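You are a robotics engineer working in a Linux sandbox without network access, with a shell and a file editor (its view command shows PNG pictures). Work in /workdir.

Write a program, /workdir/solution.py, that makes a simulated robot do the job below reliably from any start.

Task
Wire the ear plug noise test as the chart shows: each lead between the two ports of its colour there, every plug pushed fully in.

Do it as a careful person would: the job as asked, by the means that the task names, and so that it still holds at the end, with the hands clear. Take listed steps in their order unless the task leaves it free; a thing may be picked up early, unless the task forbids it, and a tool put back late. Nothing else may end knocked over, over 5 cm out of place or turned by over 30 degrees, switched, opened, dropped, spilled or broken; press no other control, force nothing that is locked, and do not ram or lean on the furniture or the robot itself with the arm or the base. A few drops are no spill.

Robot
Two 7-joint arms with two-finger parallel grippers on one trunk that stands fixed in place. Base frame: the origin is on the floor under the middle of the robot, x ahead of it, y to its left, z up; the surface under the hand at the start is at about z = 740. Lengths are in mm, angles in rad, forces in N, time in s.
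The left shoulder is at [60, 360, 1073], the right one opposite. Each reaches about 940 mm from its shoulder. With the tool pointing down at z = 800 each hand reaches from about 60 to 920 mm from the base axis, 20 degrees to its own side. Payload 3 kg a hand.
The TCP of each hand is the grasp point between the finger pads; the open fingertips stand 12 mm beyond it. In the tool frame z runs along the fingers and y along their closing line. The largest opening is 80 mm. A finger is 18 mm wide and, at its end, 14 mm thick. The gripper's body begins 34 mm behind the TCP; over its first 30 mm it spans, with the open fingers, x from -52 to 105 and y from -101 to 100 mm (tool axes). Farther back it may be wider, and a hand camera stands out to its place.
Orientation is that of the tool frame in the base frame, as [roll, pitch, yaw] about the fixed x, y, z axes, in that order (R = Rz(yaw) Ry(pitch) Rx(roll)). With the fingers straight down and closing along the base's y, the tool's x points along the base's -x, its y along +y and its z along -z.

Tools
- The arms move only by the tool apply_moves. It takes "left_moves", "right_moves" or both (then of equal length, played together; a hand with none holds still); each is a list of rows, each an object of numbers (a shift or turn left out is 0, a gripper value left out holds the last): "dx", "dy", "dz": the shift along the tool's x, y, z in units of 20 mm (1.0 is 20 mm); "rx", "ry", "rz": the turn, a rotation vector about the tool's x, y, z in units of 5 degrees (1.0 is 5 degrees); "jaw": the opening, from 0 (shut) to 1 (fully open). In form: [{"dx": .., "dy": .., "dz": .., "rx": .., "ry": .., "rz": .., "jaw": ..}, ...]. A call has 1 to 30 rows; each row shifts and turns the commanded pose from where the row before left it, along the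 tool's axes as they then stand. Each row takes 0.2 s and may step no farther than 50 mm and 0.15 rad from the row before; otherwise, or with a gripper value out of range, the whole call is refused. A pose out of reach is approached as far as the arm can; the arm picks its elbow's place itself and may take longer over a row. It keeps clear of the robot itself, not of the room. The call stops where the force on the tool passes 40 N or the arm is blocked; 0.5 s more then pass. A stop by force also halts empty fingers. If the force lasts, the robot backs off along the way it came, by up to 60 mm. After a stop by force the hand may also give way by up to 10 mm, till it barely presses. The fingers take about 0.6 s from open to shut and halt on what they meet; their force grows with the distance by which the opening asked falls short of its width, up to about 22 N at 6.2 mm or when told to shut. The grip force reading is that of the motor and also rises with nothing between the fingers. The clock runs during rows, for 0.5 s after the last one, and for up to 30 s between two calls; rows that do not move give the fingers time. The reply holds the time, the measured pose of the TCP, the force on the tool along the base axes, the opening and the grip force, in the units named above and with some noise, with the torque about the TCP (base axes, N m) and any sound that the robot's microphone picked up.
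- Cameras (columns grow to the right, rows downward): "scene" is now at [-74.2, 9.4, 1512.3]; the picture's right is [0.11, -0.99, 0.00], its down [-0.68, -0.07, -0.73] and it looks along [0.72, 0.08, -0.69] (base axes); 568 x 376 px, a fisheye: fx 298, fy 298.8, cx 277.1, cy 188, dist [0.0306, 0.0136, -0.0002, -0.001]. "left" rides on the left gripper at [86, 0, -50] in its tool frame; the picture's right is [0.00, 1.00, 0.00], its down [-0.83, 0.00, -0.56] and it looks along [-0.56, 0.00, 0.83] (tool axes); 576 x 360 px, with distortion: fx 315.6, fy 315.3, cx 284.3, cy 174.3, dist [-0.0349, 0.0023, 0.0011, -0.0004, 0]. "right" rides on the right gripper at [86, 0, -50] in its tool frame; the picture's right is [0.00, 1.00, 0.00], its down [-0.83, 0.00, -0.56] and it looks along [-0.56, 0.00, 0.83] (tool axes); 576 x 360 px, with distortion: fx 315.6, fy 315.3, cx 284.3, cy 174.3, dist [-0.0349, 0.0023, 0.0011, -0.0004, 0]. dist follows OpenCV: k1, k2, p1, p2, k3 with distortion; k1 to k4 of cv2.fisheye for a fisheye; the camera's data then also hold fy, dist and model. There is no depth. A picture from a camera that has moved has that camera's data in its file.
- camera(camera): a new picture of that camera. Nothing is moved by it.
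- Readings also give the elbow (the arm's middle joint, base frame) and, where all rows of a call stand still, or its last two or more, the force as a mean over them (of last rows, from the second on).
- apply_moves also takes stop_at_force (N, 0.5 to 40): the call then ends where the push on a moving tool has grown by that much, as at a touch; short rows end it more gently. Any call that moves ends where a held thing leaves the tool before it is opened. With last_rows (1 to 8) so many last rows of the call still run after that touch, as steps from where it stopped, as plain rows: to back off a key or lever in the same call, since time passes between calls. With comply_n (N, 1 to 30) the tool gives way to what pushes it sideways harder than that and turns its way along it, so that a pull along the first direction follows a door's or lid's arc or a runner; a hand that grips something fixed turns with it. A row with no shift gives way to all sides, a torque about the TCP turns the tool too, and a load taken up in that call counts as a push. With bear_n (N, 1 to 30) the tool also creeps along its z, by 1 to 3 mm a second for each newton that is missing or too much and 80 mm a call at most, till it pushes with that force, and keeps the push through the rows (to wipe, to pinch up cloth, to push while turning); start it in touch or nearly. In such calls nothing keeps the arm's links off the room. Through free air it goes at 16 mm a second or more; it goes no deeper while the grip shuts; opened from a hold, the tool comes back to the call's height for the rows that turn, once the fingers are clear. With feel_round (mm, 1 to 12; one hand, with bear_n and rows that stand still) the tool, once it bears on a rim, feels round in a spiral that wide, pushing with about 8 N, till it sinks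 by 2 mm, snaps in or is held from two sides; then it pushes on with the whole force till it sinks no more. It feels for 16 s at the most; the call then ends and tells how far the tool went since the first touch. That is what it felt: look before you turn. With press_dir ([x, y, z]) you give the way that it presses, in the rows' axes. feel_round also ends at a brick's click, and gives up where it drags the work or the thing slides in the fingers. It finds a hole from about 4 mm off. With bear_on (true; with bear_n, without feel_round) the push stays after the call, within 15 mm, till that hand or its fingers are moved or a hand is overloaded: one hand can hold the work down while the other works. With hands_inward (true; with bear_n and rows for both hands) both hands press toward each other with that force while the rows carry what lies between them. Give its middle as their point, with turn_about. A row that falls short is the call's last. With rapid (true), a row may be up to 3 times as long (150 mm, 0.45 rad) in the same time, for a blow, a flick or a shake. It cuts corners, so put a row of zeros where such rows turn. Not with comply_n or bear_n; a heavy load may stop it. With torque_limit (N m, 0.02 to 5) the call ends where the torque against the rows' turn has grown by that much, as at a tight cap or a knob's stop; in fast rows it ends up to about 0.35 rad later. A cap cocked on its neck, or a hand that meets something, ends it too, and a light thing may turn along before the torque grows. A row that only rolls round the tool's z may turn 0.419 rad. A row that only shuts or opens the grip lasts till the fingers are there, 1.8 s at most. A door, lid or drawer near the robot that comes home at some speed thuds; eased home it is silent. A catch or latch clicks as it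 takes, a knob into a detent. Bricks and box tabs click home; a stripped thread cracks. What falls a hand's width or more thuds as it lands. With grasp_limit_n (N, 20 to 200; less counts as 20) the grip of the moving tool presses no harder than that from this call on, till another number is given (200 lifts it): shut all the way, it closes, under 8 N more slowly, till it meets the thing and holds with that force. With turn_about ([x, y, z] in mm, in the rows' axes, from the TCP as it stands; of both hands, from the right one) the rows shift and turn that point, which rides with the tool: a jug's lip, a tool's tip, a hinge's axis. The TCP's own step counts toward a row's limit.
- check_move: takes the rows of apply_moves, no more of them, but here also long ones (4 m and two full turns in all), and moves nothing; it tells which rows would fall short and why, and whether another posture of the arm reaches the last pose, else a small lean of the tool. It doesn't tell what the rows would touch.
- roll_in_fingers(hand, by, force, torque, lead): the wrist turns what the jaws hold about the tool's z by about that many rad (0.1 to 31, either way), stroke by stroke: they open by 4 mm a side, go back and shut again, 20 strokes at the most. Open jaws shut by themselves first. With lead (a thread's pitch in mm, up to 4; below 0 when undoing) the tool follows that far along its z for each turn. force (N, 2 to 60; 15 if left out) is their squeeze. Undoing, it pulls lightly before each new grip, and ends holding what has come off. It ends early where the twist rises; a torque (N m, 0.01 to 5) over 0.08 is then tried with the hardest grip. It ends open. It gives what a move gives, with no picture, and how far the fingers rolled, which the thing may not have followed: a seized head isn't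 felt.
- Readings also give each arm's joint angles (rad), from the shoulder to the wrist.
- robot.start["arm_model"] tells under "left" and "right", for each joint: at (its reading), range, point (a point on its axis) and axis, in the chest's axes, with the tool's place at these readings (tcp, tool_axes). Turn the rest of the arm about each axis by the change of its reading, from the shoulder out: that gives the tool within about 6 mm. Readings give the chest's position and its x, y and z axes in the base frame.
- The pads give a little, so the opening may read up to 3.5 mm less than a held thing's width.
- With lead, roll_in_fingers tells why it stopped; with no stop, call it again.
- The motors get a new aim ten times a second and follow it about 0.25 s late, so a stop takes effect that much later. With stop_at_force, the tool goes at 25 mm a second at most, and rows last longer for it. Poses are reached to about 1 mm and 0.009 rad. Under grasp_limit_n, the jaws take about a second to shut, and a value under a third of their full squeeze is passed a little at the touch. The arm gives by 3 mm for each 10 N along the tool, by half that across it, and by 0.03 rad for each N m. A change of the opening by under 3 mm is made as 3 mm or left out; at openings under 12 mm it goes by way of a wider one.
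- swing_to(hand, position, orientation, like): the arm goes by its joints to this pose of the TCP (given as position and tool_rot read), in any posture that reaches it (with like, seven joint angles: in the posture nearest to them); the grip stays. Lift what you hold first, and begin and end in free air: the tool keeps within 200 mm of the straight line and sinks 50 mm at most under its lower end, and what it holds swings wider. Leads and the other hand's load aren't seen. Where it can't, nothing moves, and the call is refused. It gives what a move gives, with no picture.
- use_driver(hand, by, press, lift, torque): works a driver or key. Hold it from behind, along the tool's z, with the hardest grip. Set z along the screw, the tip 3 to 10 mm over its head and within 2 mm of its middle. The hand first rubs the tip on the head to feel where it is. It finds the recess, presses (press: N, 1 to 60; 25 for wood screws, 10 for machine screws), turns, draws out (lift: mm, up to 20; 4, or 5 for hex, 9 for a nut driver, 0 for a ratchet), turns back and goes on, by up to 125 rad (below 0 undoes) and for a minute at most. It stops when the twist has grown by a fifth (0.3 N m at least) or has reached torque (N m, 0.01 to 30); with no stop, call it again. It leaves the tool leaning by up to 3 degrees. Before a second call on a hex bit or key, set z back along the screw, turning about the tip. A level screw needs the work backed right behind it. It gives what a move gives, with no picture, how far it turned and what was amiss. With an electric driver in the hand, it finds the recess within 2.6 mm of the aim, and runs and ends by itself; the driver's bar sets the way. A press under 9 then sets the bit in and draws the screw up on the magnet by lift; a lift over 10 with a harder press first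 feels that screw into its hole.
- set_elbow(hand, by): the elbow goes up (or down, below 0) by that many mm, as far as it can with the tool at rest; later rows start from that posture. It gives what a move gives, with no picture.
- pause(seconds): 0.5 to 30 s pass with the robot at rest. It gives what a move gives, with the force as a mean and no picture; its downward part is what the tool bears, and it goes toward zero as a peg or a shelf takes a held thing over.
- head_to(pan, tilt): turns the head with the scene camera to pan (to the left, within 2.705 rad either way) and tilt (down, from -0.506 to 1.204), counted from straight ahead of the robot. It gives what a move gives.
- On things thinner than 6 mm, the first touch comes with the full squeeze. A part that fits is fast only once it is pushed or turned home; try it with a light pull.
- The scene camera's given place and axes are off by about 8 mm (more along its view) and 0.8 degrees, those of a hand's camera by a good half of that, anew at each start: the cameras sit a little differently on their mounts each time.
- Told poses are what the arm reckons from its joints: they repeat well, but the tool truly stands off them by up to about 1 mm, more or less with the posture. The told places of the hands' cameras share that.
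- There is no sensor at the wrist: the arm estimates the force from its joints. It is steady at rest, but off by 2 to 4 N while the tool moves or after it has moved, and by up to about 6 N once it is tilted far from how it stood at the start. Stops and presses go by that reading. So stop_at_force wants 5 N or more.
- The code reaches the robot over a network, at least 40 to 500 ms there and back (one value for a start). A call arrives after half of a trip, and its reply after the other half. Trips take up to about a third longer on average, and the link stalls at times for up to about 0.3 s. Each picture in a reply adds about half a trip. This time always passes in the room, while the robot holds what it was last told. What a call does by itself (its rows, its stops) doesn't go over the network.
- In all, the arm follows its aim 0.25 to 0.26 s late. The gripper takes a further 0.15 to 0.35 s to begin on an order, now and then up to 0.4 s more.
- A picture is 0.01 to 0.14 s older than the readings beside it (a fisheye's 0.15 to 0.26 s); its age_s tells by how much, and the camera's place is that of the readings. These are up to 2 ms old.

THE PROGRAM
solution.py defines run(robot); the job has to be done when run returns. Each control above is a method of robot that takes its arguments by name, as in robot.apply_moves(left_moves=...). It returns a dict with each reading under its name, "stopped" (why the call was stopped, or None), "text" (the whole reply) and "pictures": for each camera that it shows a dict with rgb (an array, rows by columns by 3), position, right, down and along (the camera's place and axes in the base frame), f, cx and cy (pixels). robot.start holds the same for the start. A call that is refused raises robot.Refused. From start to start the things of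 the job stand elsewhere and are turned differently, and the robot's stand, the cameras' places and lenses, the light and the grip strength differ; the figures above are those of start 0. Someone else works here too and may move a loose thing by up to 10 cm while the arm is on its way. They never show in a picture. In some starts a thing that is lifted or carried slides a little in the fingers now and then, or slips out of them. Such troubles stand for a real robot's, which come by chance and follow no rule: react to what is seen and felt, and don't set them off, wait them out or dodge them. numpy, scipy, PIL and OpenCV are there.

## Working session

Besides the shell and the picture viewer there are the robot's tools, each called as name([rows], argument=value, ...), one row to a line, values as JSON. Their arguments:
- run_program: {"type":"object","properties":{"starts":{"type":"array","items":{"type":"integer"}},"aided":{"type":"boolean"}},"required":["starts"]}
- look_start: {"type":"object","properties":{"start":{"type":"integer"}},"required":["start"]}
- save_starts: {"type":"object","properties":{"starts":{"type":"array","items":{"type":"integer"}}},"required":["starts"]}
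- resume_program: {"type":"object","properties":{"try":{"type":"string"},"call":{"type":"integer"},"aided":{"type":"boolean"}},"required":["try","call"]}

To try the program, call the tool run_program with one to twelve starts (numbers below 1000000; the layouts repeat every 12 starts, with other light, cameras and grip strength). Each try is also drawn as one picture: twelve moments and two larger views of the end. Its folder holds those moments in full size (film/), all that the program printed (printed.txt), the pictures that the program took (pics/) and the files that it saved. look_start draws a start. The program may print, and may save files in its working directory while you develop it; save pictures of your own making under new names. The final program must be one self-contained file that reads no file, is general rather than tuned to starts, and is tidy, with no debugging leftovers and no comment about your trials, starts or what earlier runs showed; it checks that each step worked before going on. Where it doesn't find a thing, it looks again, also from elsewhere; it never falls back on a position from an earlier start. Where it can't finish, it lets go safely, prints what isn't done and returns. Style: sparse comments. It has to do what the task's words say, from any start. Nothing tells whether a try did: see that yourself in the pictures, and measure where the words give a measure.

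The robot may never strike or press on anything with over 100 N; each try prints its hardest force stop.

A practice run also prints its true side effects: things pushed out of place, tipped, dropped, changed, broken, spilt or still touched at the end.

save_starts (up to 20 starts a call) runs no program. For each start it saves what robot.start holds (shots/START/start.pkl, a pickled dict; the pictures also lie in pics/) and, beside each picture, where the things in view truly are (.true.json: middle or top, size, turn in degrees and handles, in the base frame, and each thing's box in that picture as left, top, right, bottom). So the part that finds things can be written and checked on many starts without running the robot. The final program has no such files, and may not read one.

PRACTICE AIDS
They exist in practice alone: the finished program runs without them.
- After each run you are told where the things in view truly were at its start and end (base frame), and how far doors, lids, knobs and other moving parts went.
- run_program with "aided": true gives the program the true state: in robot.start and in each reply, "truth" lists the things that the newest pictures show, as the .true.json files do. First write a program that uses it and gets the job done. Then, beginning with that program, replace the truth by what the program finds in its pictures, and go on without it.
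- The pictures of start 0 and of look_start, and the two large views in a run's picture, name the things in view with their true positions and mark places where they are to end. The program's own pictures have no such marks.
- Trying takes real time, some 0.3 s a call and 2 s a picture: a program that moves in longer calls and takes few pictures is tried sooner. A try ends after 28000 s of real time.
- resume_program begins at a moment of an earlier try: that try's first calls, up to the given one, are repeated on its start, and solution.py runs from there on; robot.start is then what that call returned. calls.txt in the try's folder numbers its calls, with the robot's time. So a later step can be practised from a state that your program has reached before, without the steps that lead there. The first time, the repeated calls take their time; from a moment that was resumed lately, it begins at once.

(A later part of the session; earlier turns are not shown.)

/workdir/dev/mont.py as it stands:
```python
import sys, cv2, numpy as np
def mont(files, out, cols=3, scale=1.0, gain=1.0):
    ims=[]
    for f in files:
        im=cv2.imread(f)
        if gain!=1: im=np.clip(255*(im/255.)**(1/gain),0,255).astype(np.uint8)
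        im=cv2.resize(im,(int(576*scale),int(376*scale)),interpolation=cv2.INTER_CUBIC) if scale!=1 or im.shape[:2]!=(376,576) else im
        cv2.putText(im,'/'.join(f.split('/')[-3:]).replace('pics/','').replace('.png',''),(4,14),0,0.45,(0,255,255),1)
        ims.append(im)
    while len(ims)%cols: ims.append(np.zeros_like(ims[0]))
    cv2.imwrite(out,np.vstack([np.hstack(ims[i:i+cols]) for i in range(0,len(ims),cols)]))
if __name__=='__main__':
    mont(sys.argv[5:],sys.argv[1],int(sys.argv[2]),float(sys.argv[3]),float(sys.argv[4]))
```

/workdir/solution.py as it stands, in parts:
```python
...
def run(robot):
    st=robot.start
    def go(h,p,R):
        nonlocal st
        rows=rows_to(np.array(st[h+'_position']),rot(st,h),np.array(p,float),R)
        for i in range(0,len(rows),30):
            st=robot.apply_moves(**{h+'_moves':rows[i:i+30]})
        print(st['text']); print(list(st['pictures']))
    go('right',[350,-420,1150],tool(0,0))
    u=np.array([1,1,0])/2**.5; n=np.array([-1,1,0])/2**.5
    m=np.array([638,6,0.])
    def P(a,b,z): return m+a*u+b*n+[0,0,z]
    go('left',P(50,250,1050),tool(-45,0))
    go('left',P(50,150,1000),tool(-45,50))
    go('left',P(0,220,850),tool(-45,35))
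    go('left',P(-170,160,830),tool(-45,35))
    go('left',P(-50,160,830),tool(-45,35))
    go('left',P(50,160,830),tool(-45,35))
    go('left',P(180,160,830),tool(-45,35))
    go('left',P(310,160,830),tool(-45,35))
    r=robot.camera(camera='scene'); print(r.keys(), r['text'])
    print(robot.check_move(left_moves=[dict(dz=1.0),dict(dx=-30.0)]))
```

```bash
cd /workdir; ls -R runs/003_start0; cat runs/003_start0/calls.txt; cut -c1-600 runs/003_start0/printed.txt | head -120
```

```text
runs/003_start0:
calls.txt
film
film.png
pics
printed.txt
solution.py

runs/003_start0/film:
00_0s.png
01_0s.png
02_7s.png
03_7s.png
04_13s.png
05_13s.png
06_18s.png
07_18s.png
08_19s.png
09_19s.png
10_20s.png
11_20s.png

runs/003_start0/pics:
000_left.json
000_left.png
000_right.json
000_right.png
000_scene.json
000_scene.png
013_scene.json
013_scene.png
1 2.4 s apply_moves
2 4.6 s apply_moves
3 7.1 s apply_moves
4 8.8 s apply_moves
5 11.4 s apply_moves
6 13.0 s apply_moves
7 15.2 s apply_moves
8 16.8 s apply_moves
9 18.4 s apply_moves
10 18.8 s camera
11 19.3 s check_move
clock: 2.4
left_position: [434.0, 326.8, 1077.4]
left_tool_rot: [3.142, 0.0, 3.141]
left_contact_force: [0.7, 0.8, -0.7]
left_ft_torque: [-0.27, -0.01, 0.02]
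left_opening: 79.9
left_grip_force: 0.1
left_joint angles: [0.052, -0.541, 0.033, 2.585, 0.019, 1.096, 0.072]
left_elbow: [-32.0, 362.1, 1385.9]
right_position: [349.7, -420.8, 1149.6]
right_tool_rot: [3.138, 0.002, 3.142]
right_contact_force: [1.7, -1.4, 0.5]
right_ft_torque: [0.24, 0.15, 0.02]
right_opening: 79.9
right_grip_force: 0.0
right_joint angles: [0.131, -0.887, -0.25, 2.597, -0.192, 1.419, 0.0]
right_elbow: [-130.0, -406.0, 1334.9]
right joints allow a turn about the tool's z of: [3.316, -4.538]
chest position: [-0.3, -0.2, 1072.9]
chest axes: [[1.0, -0.0002, 0.0001], [0.0002, 1.0, 0.0002], [-0.0001, -0.0002, 1.0]]
head pan, tilt: [0.105, 0.756]
[]
clock: 4.6
left_position: [496.8, 218.6, 1050.2]
left_tool_rot: [-3.138, -0.002, 2.356]
left_contact_force: [1.8, -1.3, 0.3]
left_ft_torque: [0.02, 0.14, 0.04]
left_opening: 79.9
left_grip_force: 0.0
left_joint angles: [0.258, -0.239, 0.052, 2.391, 0.017, 0.993, -0.485]
left_elbow: [64.0, 354.1, 1400.2]
right_position: [349.8, -420.6, 1149.7]
right_tool_rot: [-3.141, 0.0, 3.142]
right_contact_force: [0.9, -1.6, 0.3]
right_ft_torque: [0.25, -0.01, 0.09]
right_opening: 79.9
right_grip_force: 0.1
right_joint angles: [0.131, -0.887, -0.248, 2.595, -0.194, 1.419, 0.002]
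right_elbow: [-130.0, -404.9, 1334.9]
left joints allow a turn about the tool's z of: [3.316, -2.618]
chest position: [-0.1, 0.0, 1072.9]
chest axes: [[1.0, -0.0001, 0.0], [0.0001, 1.0, 0.0], [0.0, 0.0, 1.0]]
head pan, tilt: [0.105, 0.756]
[]
clock: 7.1
left_position: [567.7, 147.9, 999.8]
left_tool_rot: [3.135, 0.874, 2.353]
left_contact_force: [0.3, 2.3, 2.0]
left_ft_torque: [-0.17, -0.01, -0.25]
left_opening: 79.9
left_grip_force: 0.1
left_joint angles: [0.661, -0.012, -0.213, 2.393, 1.894, 0.265, -2.129]
left_elbow: [132.0, 326.1, 1390.0]
right_position: [349.8, -420.5, 1149.7]
right_tool_rot: [-3.141, 0.0, 3.142]
right_contact_force: [1.5, -2.5, 0.2]
right_ft_torque: [0.3, 0.13, 0.12]
right_opening: 79.9
right_grip_force: 0.1
right_joint angles: [0.131, -0.887, -0.248, 2.595, -0.194, 1.419, 0.002]
right_elbow: [-130.0, -404.9, 1334.9]
left joints allow a turn about the tool's z of: [1.396, -4.189]
chest position: [-0.1, -0.1, 1072.9]
chest axes: [[1.0, 0.0, 0.0001], [0.0, 1.0, 0.0], [-0.0001, 0.0, 1.0]]
head pan, tilt: [0.105, 0.756]
[]
clock: 8.8
left_position: [482.3, 162.5, 849.5]
left_tool_rot: [3.14, 0.616, 2.354]
left_contact_force: [3.4, 2.0, 0.2]
left_ft_torque: [-0.35, -0.01, -0.15]
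left_opening: 79.9
left_grip_force: 0.1
left_joint angles: [0.773, 0.209, -0.255, 2.485, 2.225, 0.244, -2.428]
left_elbow: [177.0, 275.1, 1366.0]
right_position: [350.0, -420.1, 1150.2]
right_tool_rot: [-3.141, 0.0, 3.142]
right_contact_force: [0.9, -2.6, 1.2]
right_ft_torque: [0.26, 0.04, 0.15]
right_opening: 79.9
right_grip_force: 0.1
right_joint angles: [0.131, -0.887, -0.248, 2.595, -0.194, 1.419, 0.002]
right_elbow: [-130.0, -404.9, 1334.9]
left joints allow a turn about the tool's z of: [1.222, -5.411]
chest position: [-0.1, 0.2, 1072.9]
chest axes: [[1.0, 0.0, 0.0], [0.0, 1.0, -0.0002], [0.0, 0.0002, 1.0]]
head pan, tilt: [0.105, 0.756]
[]
clock: 11.4
left_position: [405.6, -1.9, 830.2]
left_tool_rot: [-3.136, 0.609, 2.362]
left_contact_force: [2.3, 1.0, 2.4]
left_ft_torque: [-0.26, -0.02, -0.05]
left_opening: 79.9
left_grip_force: 0.2
left_joint angles: [1.299, 0.391, -0.396, 2.278, 2.754, 0.11, -2.55]
left_elbow: [141.9, 184.9, 1336.0]
right_position: [350.0, -420.3, 1150.1]
right_tool_rot: [-3.141, 0.0, 3.142]
right_contact_force: [0.8, -2.6, 0.9]
right_ft_torque: [0.34, -0.03, 0.07]
right_opening: 79.9
right_grip_force: 0.1
right_joint angles: [0.131, -0.887, -0.248, 2.595, -0.192, 1.419, 0.002]
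right_elbow: [-130.0, -404.9, 1334.9]
left joints allow a turn about the tool's z of: [2.443, -4.712]
chest position: [-0.2, 0.0, 1072.9]
chest axes: [[1.0, 0.0, 0.0001], [0.0, 1.0, 0.0], [-0.0001, 0.0, 1.0]]
head pan, tilt: [0.105, 0.756]
[]
clock: 13.0
left_position: [489.4, 84.6, 830.9]
left_tool_rot: [3.14, 0.612, 2.354]
left_contact_force: [0.8, 0.2, 0.5]
left_ft_torque: [-0.14, -0.15, -0.09]
left_opening: 79.9
left_grip_force: 0.1
left_joint angles: [1.052, 0.375, -0.384, 2.328, 2.321, 0.225, -2.33]
left_elbow: [179.0, 212.9, 1338.9]
right_position: [350.2, -420.1, 1150.1]
```

```bash
cd /workdir; python3 - <<'E'
s=open('solution.py').read()
s=s.replace("print(st['text']); print(list(st['pictures']))","print(st[h+'_position'],st[h+'_joint angles']); robot.camera(camera=h)")
s=s.replace("    print(robot.check_move(left_moves=[dict(dz=1.0),dict(dx=-30.0)]))","    r=robot.check_move(left_moves=[dict(dz=1.0),dict(dx=-30.0)]); r.pop('truth',0); print(r)")
open('solution.py','w').write(s)
E
```

```text
(no output)
```

run_program(starts=[0])

```text
start 0: the program ran to its end; ended at 22 s after 20 calls; force stops 0; side effects: none; picture: runs/004_start0/film.png
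truly, at the start (base frame, mm): yellow lead middle [608.0, 286.0, 743.0]; yellow plug middle [785.0, 436.0, 746.0], turned -47.0 degrees; yellow plug middle [431.0, 136.0, 746.0], turned 126.0 degrees; blue lead middle [584.0, 114.0, 743.0]; blue plug middle [767.0, 268.0, 747.0], turned 130.0 degrees; blue plug middle [404.0, -45.0, 747.0], turned -49.0 degrees; red lead middle [714.0, 208.0, 743.0]; red plug middle [885.0, 376.0, 747.0], turned 134.0 degrees; red plug middle [542.0, 40.0, 747.0], turned -45.0 degrees; green lead middle [569.0, 220.0, 743.0]; green plug middle [738.0, 377.0, 746.0], turned -47.0 degrees; green plug middle [400.0, 65.0, 746.0], turned 132.0 degrees; battery pack middle [511.0, -115.0, 784.0], turned -138.0 degrees; level meter middle [638.0, 6.0, 799.0], turned -135.0 degrees; wiring chart middle [771.0, -34.0, 934.0], turned -136.0 degrees
truly, at the end (base frame, mm): yellow lead middle [608.0, 286.0, 743.0]; blue lead middle [584.0, 114.0, 743.0]; blue plug middle [767.0, 268.0, 747.0], turned 130.0 degrees; blue plug middle [404.0, -45.0, 747.0], turned -49.0 degrees; red lead middle [714.0, 208.0, 743.0]; red plug middle [885.0, 376.0, 747.0], turned 134.0 degrees; red plug middle [542.0, 40.0, 747.0], turned -45.0 degrees; green lead middle [569.0, 220.0, 743.0]; green plug middle [738.0, 377.0, 746.0], turned -47.0 degrees; tone speaker middle [886.0, 247.0, 816.0], turned -136.0 degrees; test ear block middle [788.0, 146.0, 787.0], turned -135.0 degrees; level meter middle [638.0, 6.0, 799.0], turned -135.0 degrees; wiring chart middle [771.0, -34.0, 934.0], turned -136.0 degrees
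[350.1, -419.5, 1150.2] [0.133, -0.888, -0.25, 2.597, -0.19, 1.417, 0.0]
[496.2, 217.1, 1049.9] [0.26, -0.239, 0.054, 2.391, 0.019, 0.991, -0.489]
[568.0, 147.9, 1001.0] [0.658, -0.012, -0.209, 2.393, 1.885, 0.262, -2.121]
[483.0, 162.1, 849.8] [0.778, 0.211, -0.258, 2.482, 2.225, 0.239, -2.416]
[403.6, -1.2, 829.2] [1.309, 0.391, -0.403, 2.283, 2.772, 0.113, -2.567]
[489.2, 84.1, 830.7] [1.042, 0.374, -0.374, 2.33, 2.3, 0.229, -2.314]
[559.9, 155.1, 830.6] [0.867, 0.421, -0.41, 2.286, 2.012, 0.335, -2.183]
[652.2, 246.0, 830.1] [0.672, 0.552, -0.483, 2.119, 1.709, 0.508, -2.033]
[743.9, 338.7, 830.9] [0.475, 0.744, -0.539, 1.826, 1.499, 0.7, -1.897]
dict_keys(['stopped', 'text', 'taken', 'pictures']) taken
{'stopped': None, 'text': 'left hand would fall short: row 2 (row 2: the arm is stretched; short by 295.0 mm and 0.0 rad; no clear posture reaches the last pose from here)', 'left hand would fall short': 'row 2 (row 2: the arm is stretched; short by 295.0 mm and 0.0 rad; no clear posture reaches the last pose from here)', 'pictures': {}}
```

```bash
cd /workdir; ls runs/004_start0/pics; f=$(ls runs/004_start0/pics/*_left.png | tail -8); python3 dev/mont.py dev/m1.png 2 1.5 1.3 $(echo "$f" | head -4);  python3 dev/mont.py dev/m2.png 2 1.5 1.3 $(echo "$f" | tail -4)
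```

```text
000_left.json
000_left.png
000_right.json
000_right.png
000_scene.json
000_scene.png
002_right.json
002_right.png
004_left.json
004_left.png
007_left.json
007_left.png
009_left.json
009_left.png
012_left.json
012_left.png
014_left.json
014_left.png
017_left.json
017_left.png
019_left.json
019_left.png
021_left.json
021_left.png
022_scene.json
022_scene.png
```

View /workdir/dev/m1.png

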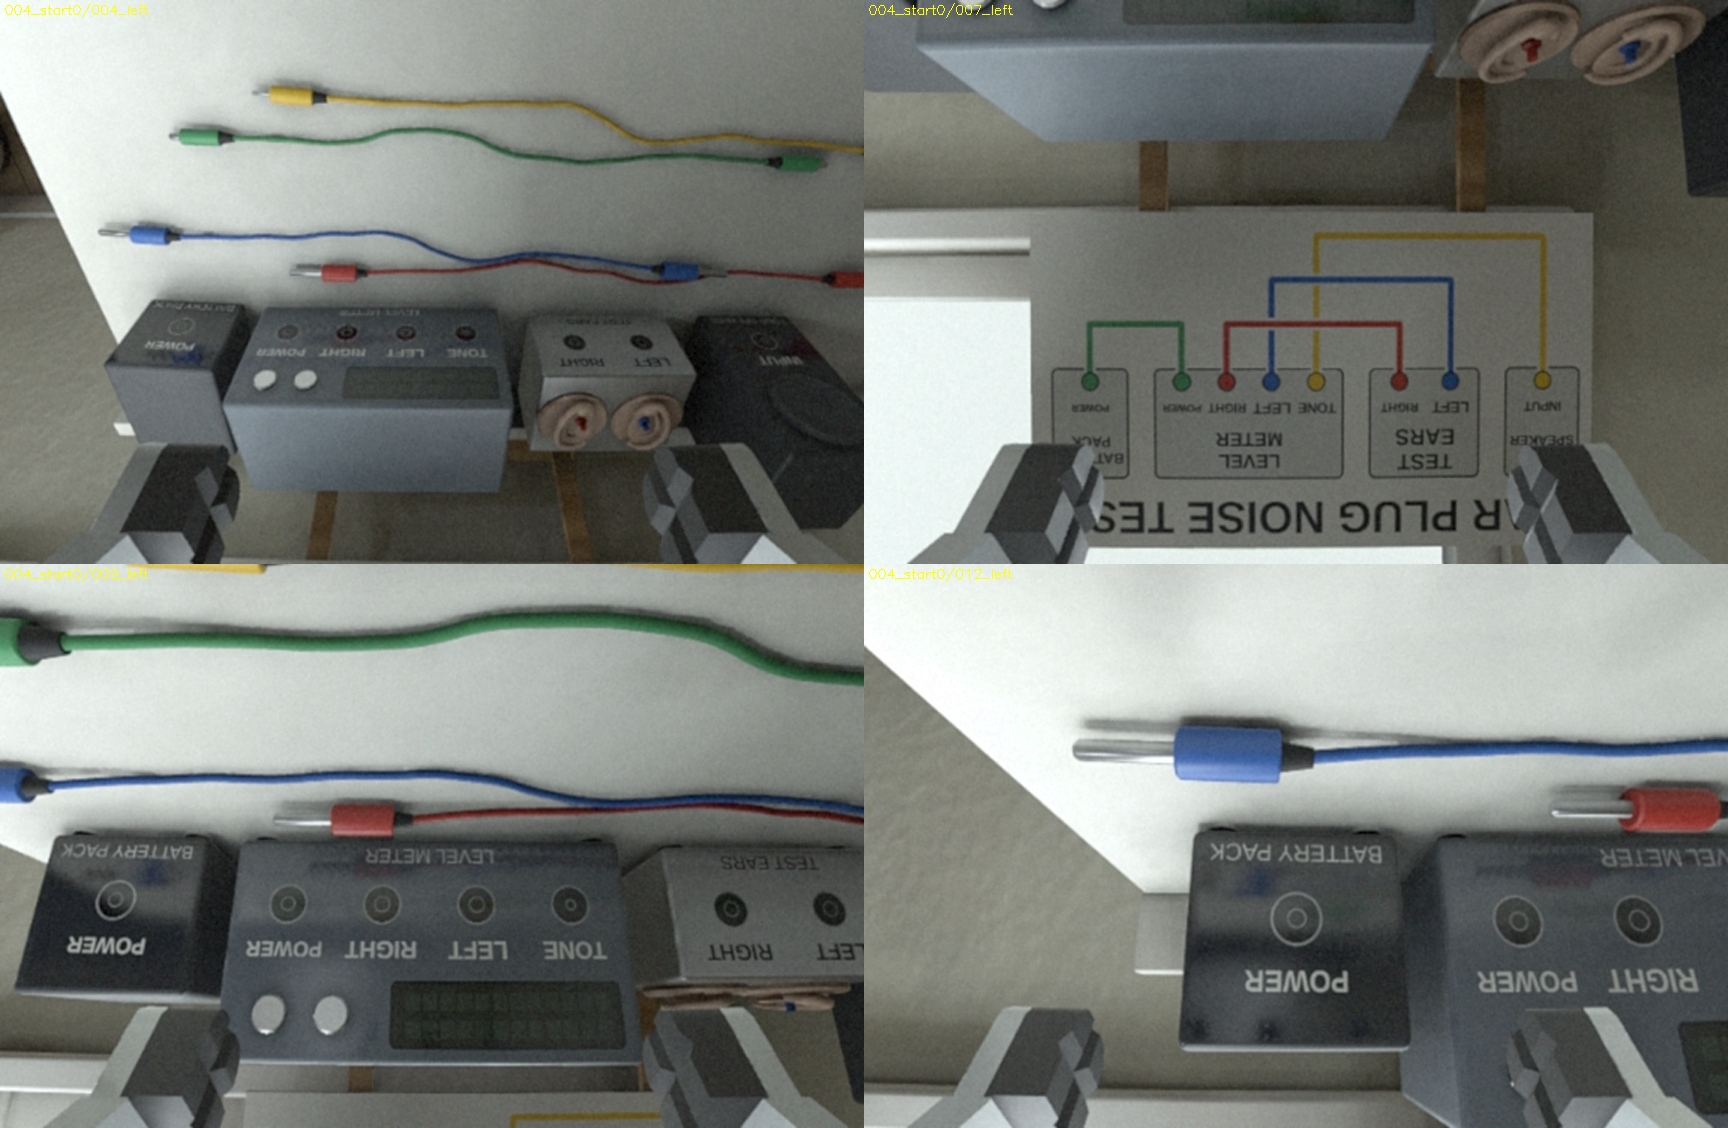

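View /workdir/dev/m2.png

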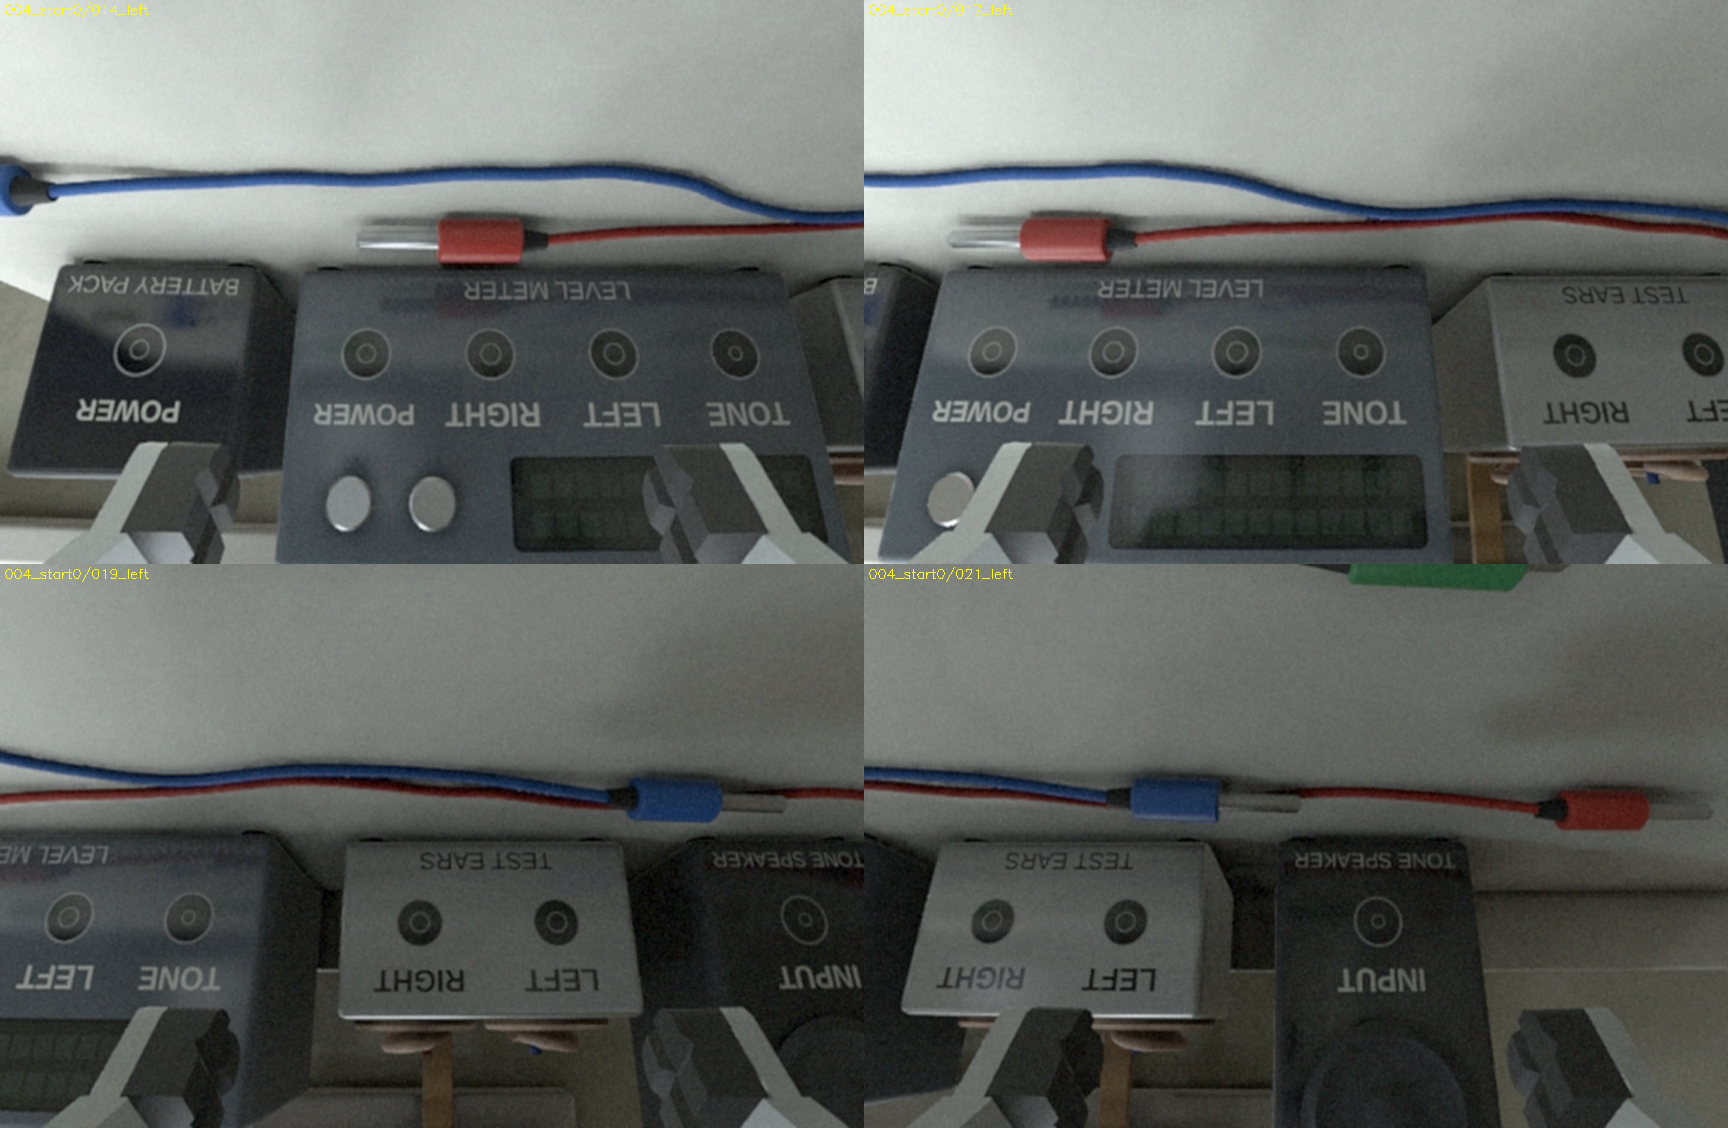

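```bash
cd /workdir; cat > dev/base0.py <<'E'
import numpy as np, pickle
from scipy.spatial.transform import Rotation as Ro

def rot(st,h): return Ro.from_euler('xyz',st[h+'_tool_rot']).as_matrix()
def rows_to(p0,R0,p1,R1,step=45,ang=0.14):
    rv=Ro.from_matrix(R0.T@R1).as_rotvec()
    n=int(max(1,np.ceil(np.linalg.norm(p1-p0)/step),np.ceil(np.linalg.norm(rv)/ang)))
    rows=[];R=R0
    for i in range(n):
        d=R.T@((p1-p0)/n)/20; r=np.degrees(rv/n)/5
        rows.append(dict(dx=d[0],dy=d[1],dz=d[2],rx=r[0],ry=r[1],rz=r[2]))
        R=R@Ro.from_rotvec(rv/n).as_matrix()
    return [{k:float(v) for k,v in r.items()} for r in rows]
def tool(yaw,pitch):
    return Ro.from_euler('z',yaw,degrees=True).as_matrix()@Ro.from_euler('y',-pitch,degrees=True).as_matrix()@np.diag([-1.,1,-1])
E
cp dev/base0.py solution.py; cat >> solution.py <<'E'
def run(robot):
    st=robot.start
    def go(h,p,R):
        nonlocal st
        rows=rows_to(np.array(st[h+'_position']),rot(st,h),np.array(p,float),R)
        for i in range(0,len(rows),30):
            st=robot.apply_moves(**{h+'_moves':rows[i:i+30]})
        print(h,st[h+'_position'],st[h+'_tool_rot'],st[h+'_joint angles'],st['stopped'])
    go('right',[400,-250,1100],tool(0,0))
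    go('left',[400,200,1000],tool(0,0))
    go('right',[400,-150,1100],tool(90,55))
    robot.camera(camera='right')
    go('left',[400,200,1000],tool(45,0))
    robot.camera(camera='right')
    go('left',[400,200,1000],tool(-45,0))
    robot.camera(camera='right')
    go('left',[400,150,1000],tool(0,0))
    st=robot.apply_moves(left_moves=[dict(jaw=0.15)])
    robot.camera(camera='right')
    robot.camera(camera='left')
    go('left',[400,150,1000],tool(90,0))
    robot.camera(camera='right')
    go('left',[400,150,1000],tool(-90,0))
    robot.camera(camera='right')
E
```

```text
(no output)
```

run_program(starts=[0])

```text
start 0: the program ran to its end; ended at 26 s after 16 calls; force stops 0; side effects: none; picture: runs/005_start0/film.png
truly, at the start (base frame, mm): yellow lead middle [608.0, 286.0, 743.0]; yellow plug middle [785.0, 436.0, 746.0], turned -47.0 degrees; yellow plug middle [431.0, 136.0, 746.0], turned 126.0 degrees; blue lead middle [584.0, 114.0, 743.0]; blue plug middle [767.0, 268.0, 747.0], turned 130.0 degrees; blue plug middle [404.0, -45.0, 747.0], turned -49.0 degrees; red lead middle [714.0, 208.0, 743.0]; red plug middle [885.0, 376.0, 747.0], turned 134.0 degrees; red plug middle [542.0, 40.0, 747.0], turned -45.0 degrees; green lead middle [569.0, 220.0, 743.0]; green plug middle [738.0, 377.0, 746.0], turned -47.0 degrees; green plug middle [400.0, 65.0, 746.0], turned 132.0 degrees; battery pack middle [511.0, -115.0, 784.0], turned -138.0 degrees; level meter middle [638.0, 6.0, 799.0], turned -135.0 degrees; wiring chart middle [771.0, -34.0, 934.0], turned -136.0 degrees
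truly, at the end (base frame, mm): yellow lead middle [608.0, 286.0, 743.0]; yellow plug middle [785.0, 436.0, 746.0], turned -47.0 degrees; yellow plug middle [431.0, 136.0, 746.0], turned 126.0 degrees; blue lead middle [584.0, 114.0, 743.0]; blue plug middle [767.0, 268.0, 747.0], turned 130.0 degrees; blue plug middle [404.0, -45.0, 747.0], turned -49.0 degrees; red lead middle [714.0, 208.0, 743.0]; red plug middle [885.0, 376.0, 747.0], turned 134.0 degrees; red plug middle [542.0, 40.0, 747.0], turned -45.0 degrees; green lead middle [569.0, 220.0, 743.0]; green plug middle [738.0, 377.0, 746.0], turned -47.0 degrees; green plug middle [400.0, 65.0, 746.0], turned 132.0 degrees; battery pack middle [511.0, -115.0, 784.0], turned -138.0 degrees; level meter middle [638.0, 6.0, 799.0], turned -135.0 degrees; wiring chart middle [771.0, -34.0, 934.0], turned -136.0 degrees; test ear block middle [788.0, 146.0, 787.0], turned -135.0 degrees
right [400.2, -249.7, 1098.9] [3.138, 0.002, 3.141] [0.321, -0.625, -0.009, 2.59, -0.002, 1.171, 0.314] None
left [399.2, 199.7, 1000.2] [3.138, 0.0, -3.141] [0.195, -0.447, 0.253, 2.71, 0.138, 0.871, 0.337] None
right [400.0, -149.8, 1099.7] [3.138, 0.963, -1.571] [1.218, -0.955, -0.918, 2.805, 0.281, 0.6, -1.375] None
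left [400.4, 200.2, 1000.2] [3.14, 0.0, -2.352] [0.058, -0.463, 0.391, 2.705, 0.222, 0.881, 1.056] None
left [400.3, 199.7, 1000.0] [-3.139, -0.002, 2.351] [0.333, -0.431, 0.108, 2.709, 0.059, 0.866, -0.398] None
left [400.6, 150.4, 1000.1] [3.138, 0.005, -3.138] [0.239, -0.37, 0.318, 2.641, 0.145, 0.855, 0.445] None
left [399.7, 149.7, 999.9] [-3.136, -0.002, -1.559] [-0.017, -0.419, 0.579, 2.639, 0.291, 0.876, 1.915] None
left [400.6, 151.8, 1000.3] [3.14, -0.002, -0.658] [-1.037, -1.724, 1.176, 2.508, 1.34, 1.927, 2.072] None
```

```bash
cd /workdir; f=$(ls runs/005_start0/pics/*.png | tail -7); python3 dev/mont.py dev/m1.png 3 1.1 1.3 $f
```

```text
(no output)
```

View /workdir/dev/m1.png

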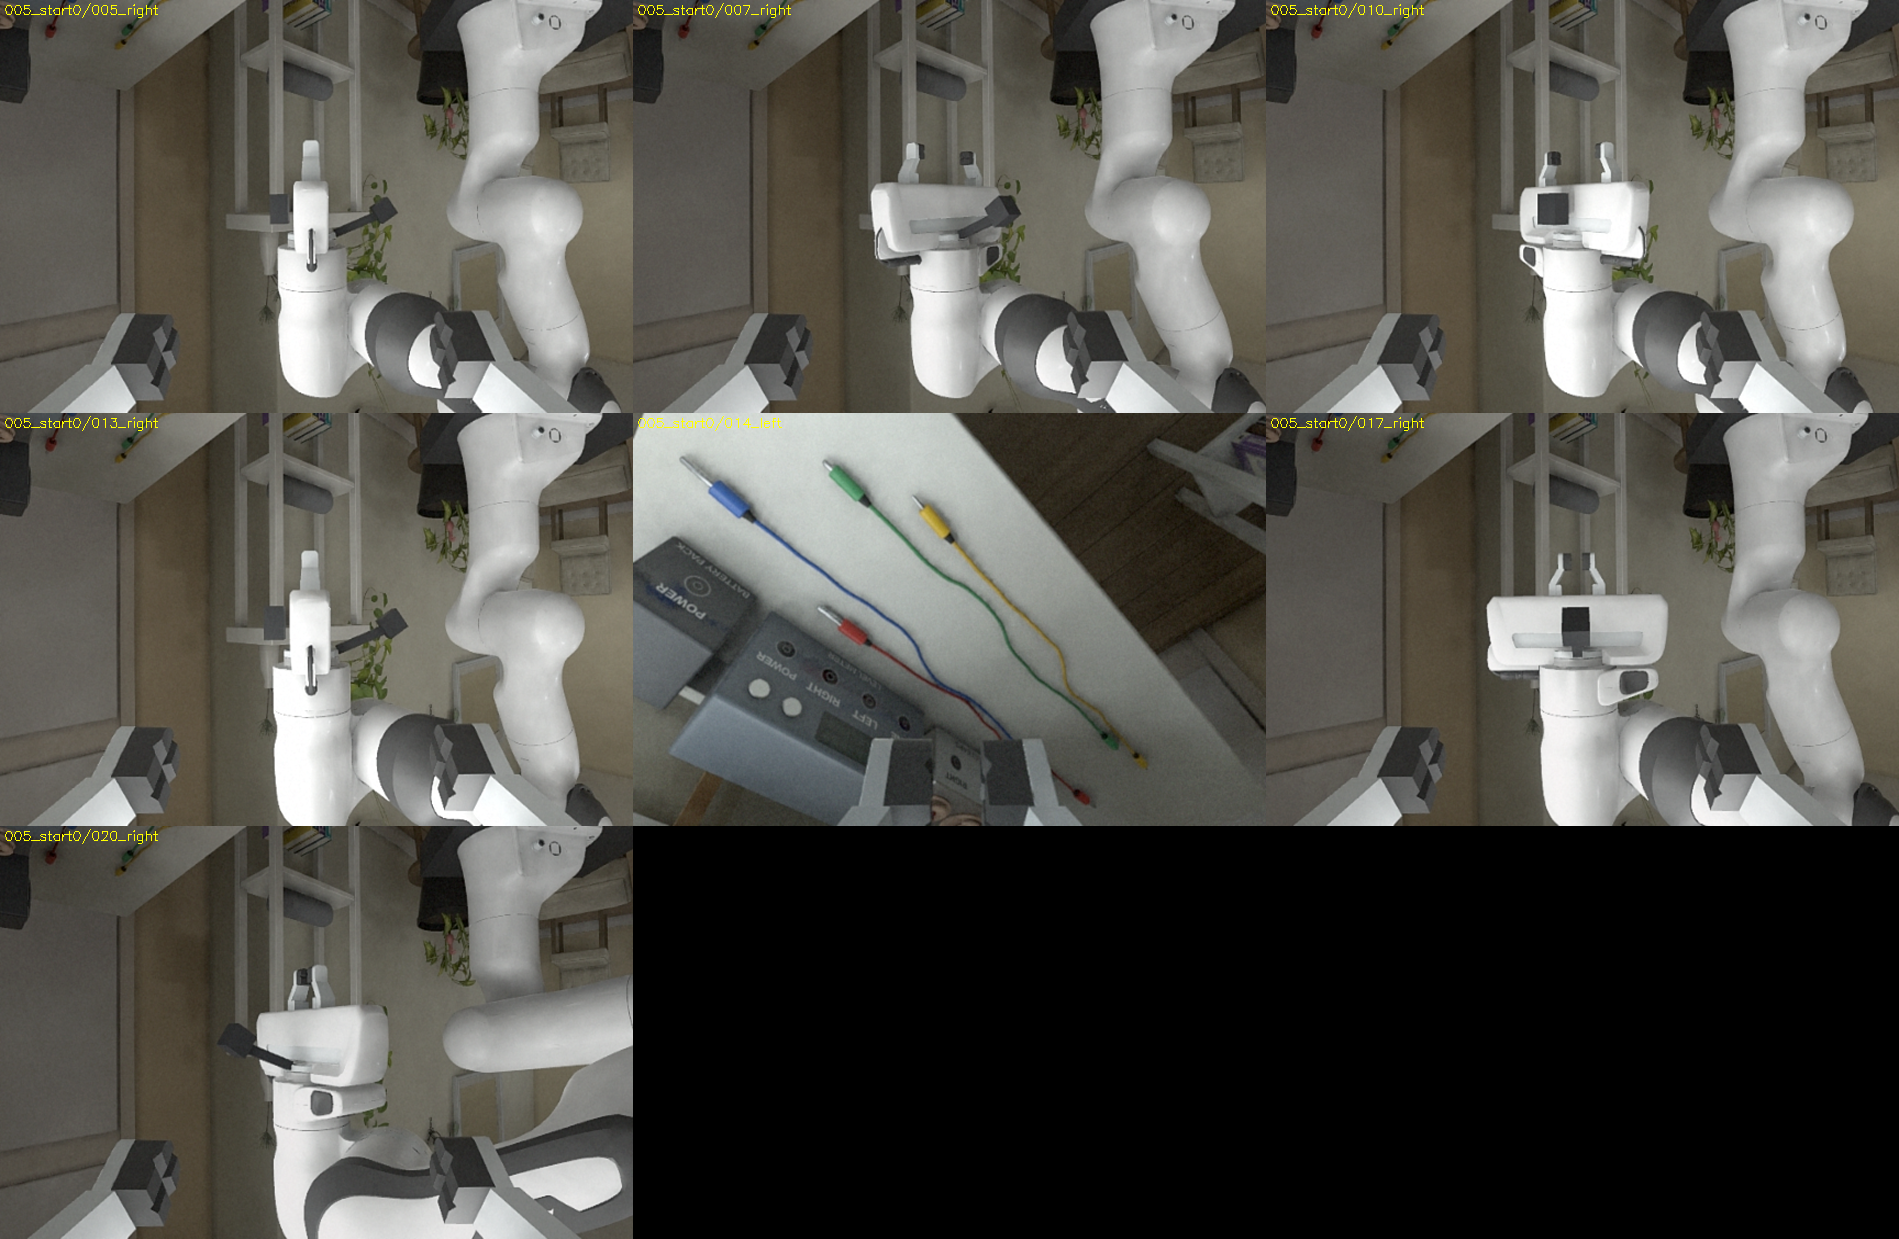

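```bash
cd /workdir; cat > dev/camlib.py <<'E'
import numpy as np, cv2, json
def load(path):
    path=path.replace('.png','')
    d=json.load(open(path+'.json'))
    d={k:(np.array(v,float) if isinstance(v,list) else v) for k,v in d.items()}
    d['rgb']=cv2.imread(path+'.png')[...,::-1].copy()
    return d
def project(c,P):
    P=np.asarray(P,float)-c['position']
    x,y,z=P@c['right'],P@c['down'],P@c['along']
    k=c['dist']
    if c['model']=='fisheye':
        r=np.hypot(x,y); t=np.arctan2(r,z); t2=t*t
        s=t*(1+t2*(k[0]+t2*(k[1]+t2*(k[2]+t2*k[3]))))/np.maximum(r,1e-9)
        a,b=x*s,y*s
    else:
        z=np.maximum(z,1e-3)
        x,y=x/z,y/z; r2=np.minimum(x*x+y*y,4); s=1+r2*(k[0]+r2*(k[1]+r2*k[4]))
        a=x*s+2*k[2]*x*y+k[3]*(r2+2*x*x); b=y*s+k[2]*(r2+2*y*y)+2*k[3]*x*y
    return np.stack([c['f']*a+c['cx'],c['fy']*b+c['cy']],-1)
def rectify(c,o,ex,ey,xs,ys):
    X,Y=np.meshgrid(xs,ys)
    uv=project(c,np.asarray(o)+X[...,None]*np.asarray(ex)+Y[...,None]*np.asarray(ey)).astype(np.float32)
    return cv2.remap(c['rgb'],uv[...,0],uv[...,1],cv2.INTER_CUBIC)
def grid(im,xs,ys,step=10):
    im=im.copy()
    for v in range(int(np.ceil(min(xs)/step))*step,int(max(xs))+1,step):
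        i=int(np.argmin(abs(xs-v))); im[:,i]=im[:,i]*0.6+np.array([0,100,0]); cv2.putText(im,str(v),(i,10),0,.33,(255,255,0),1)
    for v in range(int(np.ceil(min(ys)/step))*step,int(max(ys))+1,step):
        i=int(np.argmin(abs(ys-v))); im[i]=im[i]*0.6+np.array([0,100,0]); cv2.putText(im,str(v),(0,i),0,.33,(255,255,0),1)
    return im
def save(f,im): cv2.imwrite(f,np.ascontiguousarray(im[...,::-1]) if im.ndim==3 else im)
E
python3 - <<'E'
import sys; sys.path.insert(0,'dev')
from camlib import *
c=load('runs/005_start0/pics/013_right')
xs=np.arange(-90,130,.25); ys=np.arange(-220,30,.25)
im=rectify(c,[400.6,150.4,1000.1],[-1,0,0],[0,0,-1],xs,ys)
save('dev/m1.png',grid(im,xs,ys))
E
```

```text
(no output)
```

View /workdir/dev/m1.png

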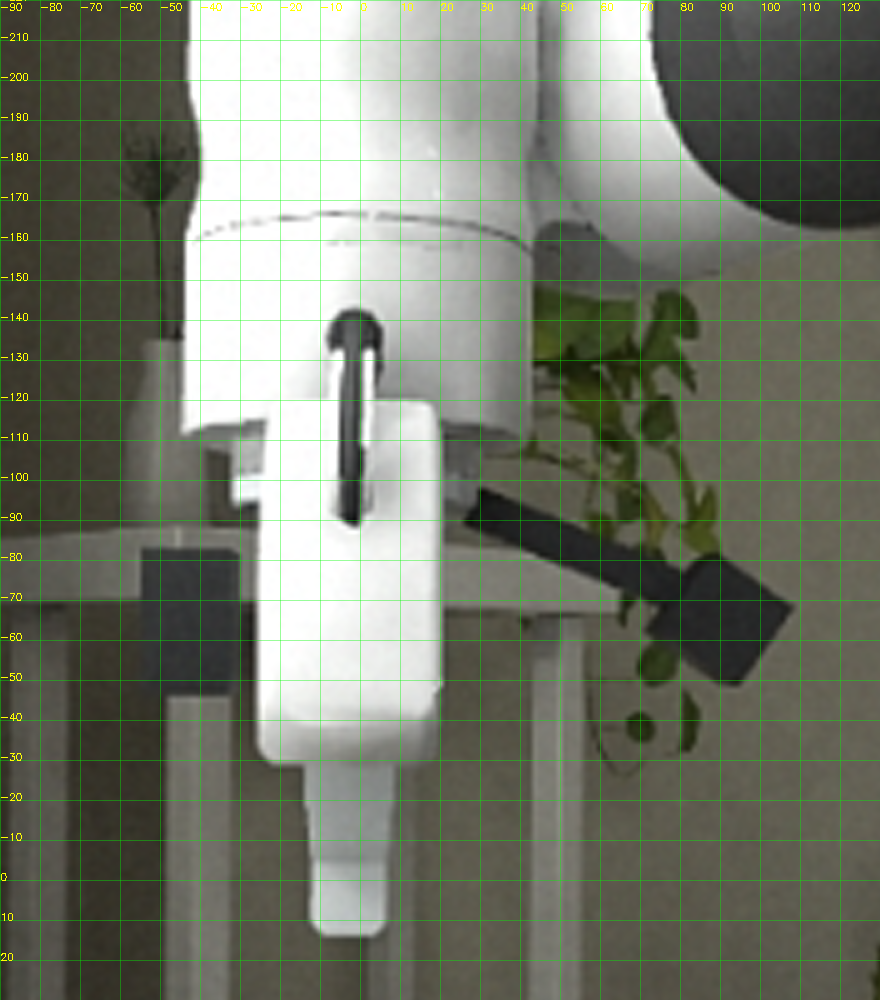

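```bash
cd /workdir; python3 - <<'E'
import sys; sys.path.insert(0,'dev')
from camlib import *
u=np.array([1,1,0])/2**.5; n=np.array([-1,1,0])/2**.5
ims=[]
for f in ['004','009','014','017']:
    c=load('runs/004_start0/pics/%s_left'%f)
    xs=np.arange(130,-130,-1/3); ys=np.arange(125,-10,-1/3)
    im=rectify(c,np.array([638,6,740.])+43.5*n,u,[0,0,1],xs,ys)
    im=np.clip(im*1.8,0,255).astype(np.uint8)
    ims.append(grid(im,xs,ys,20))
save('dev/m1.png',np.vstack([np.hstack(ims[:2]),np.hstack(ims[2:])]))
E
```

```text
(no output)
```

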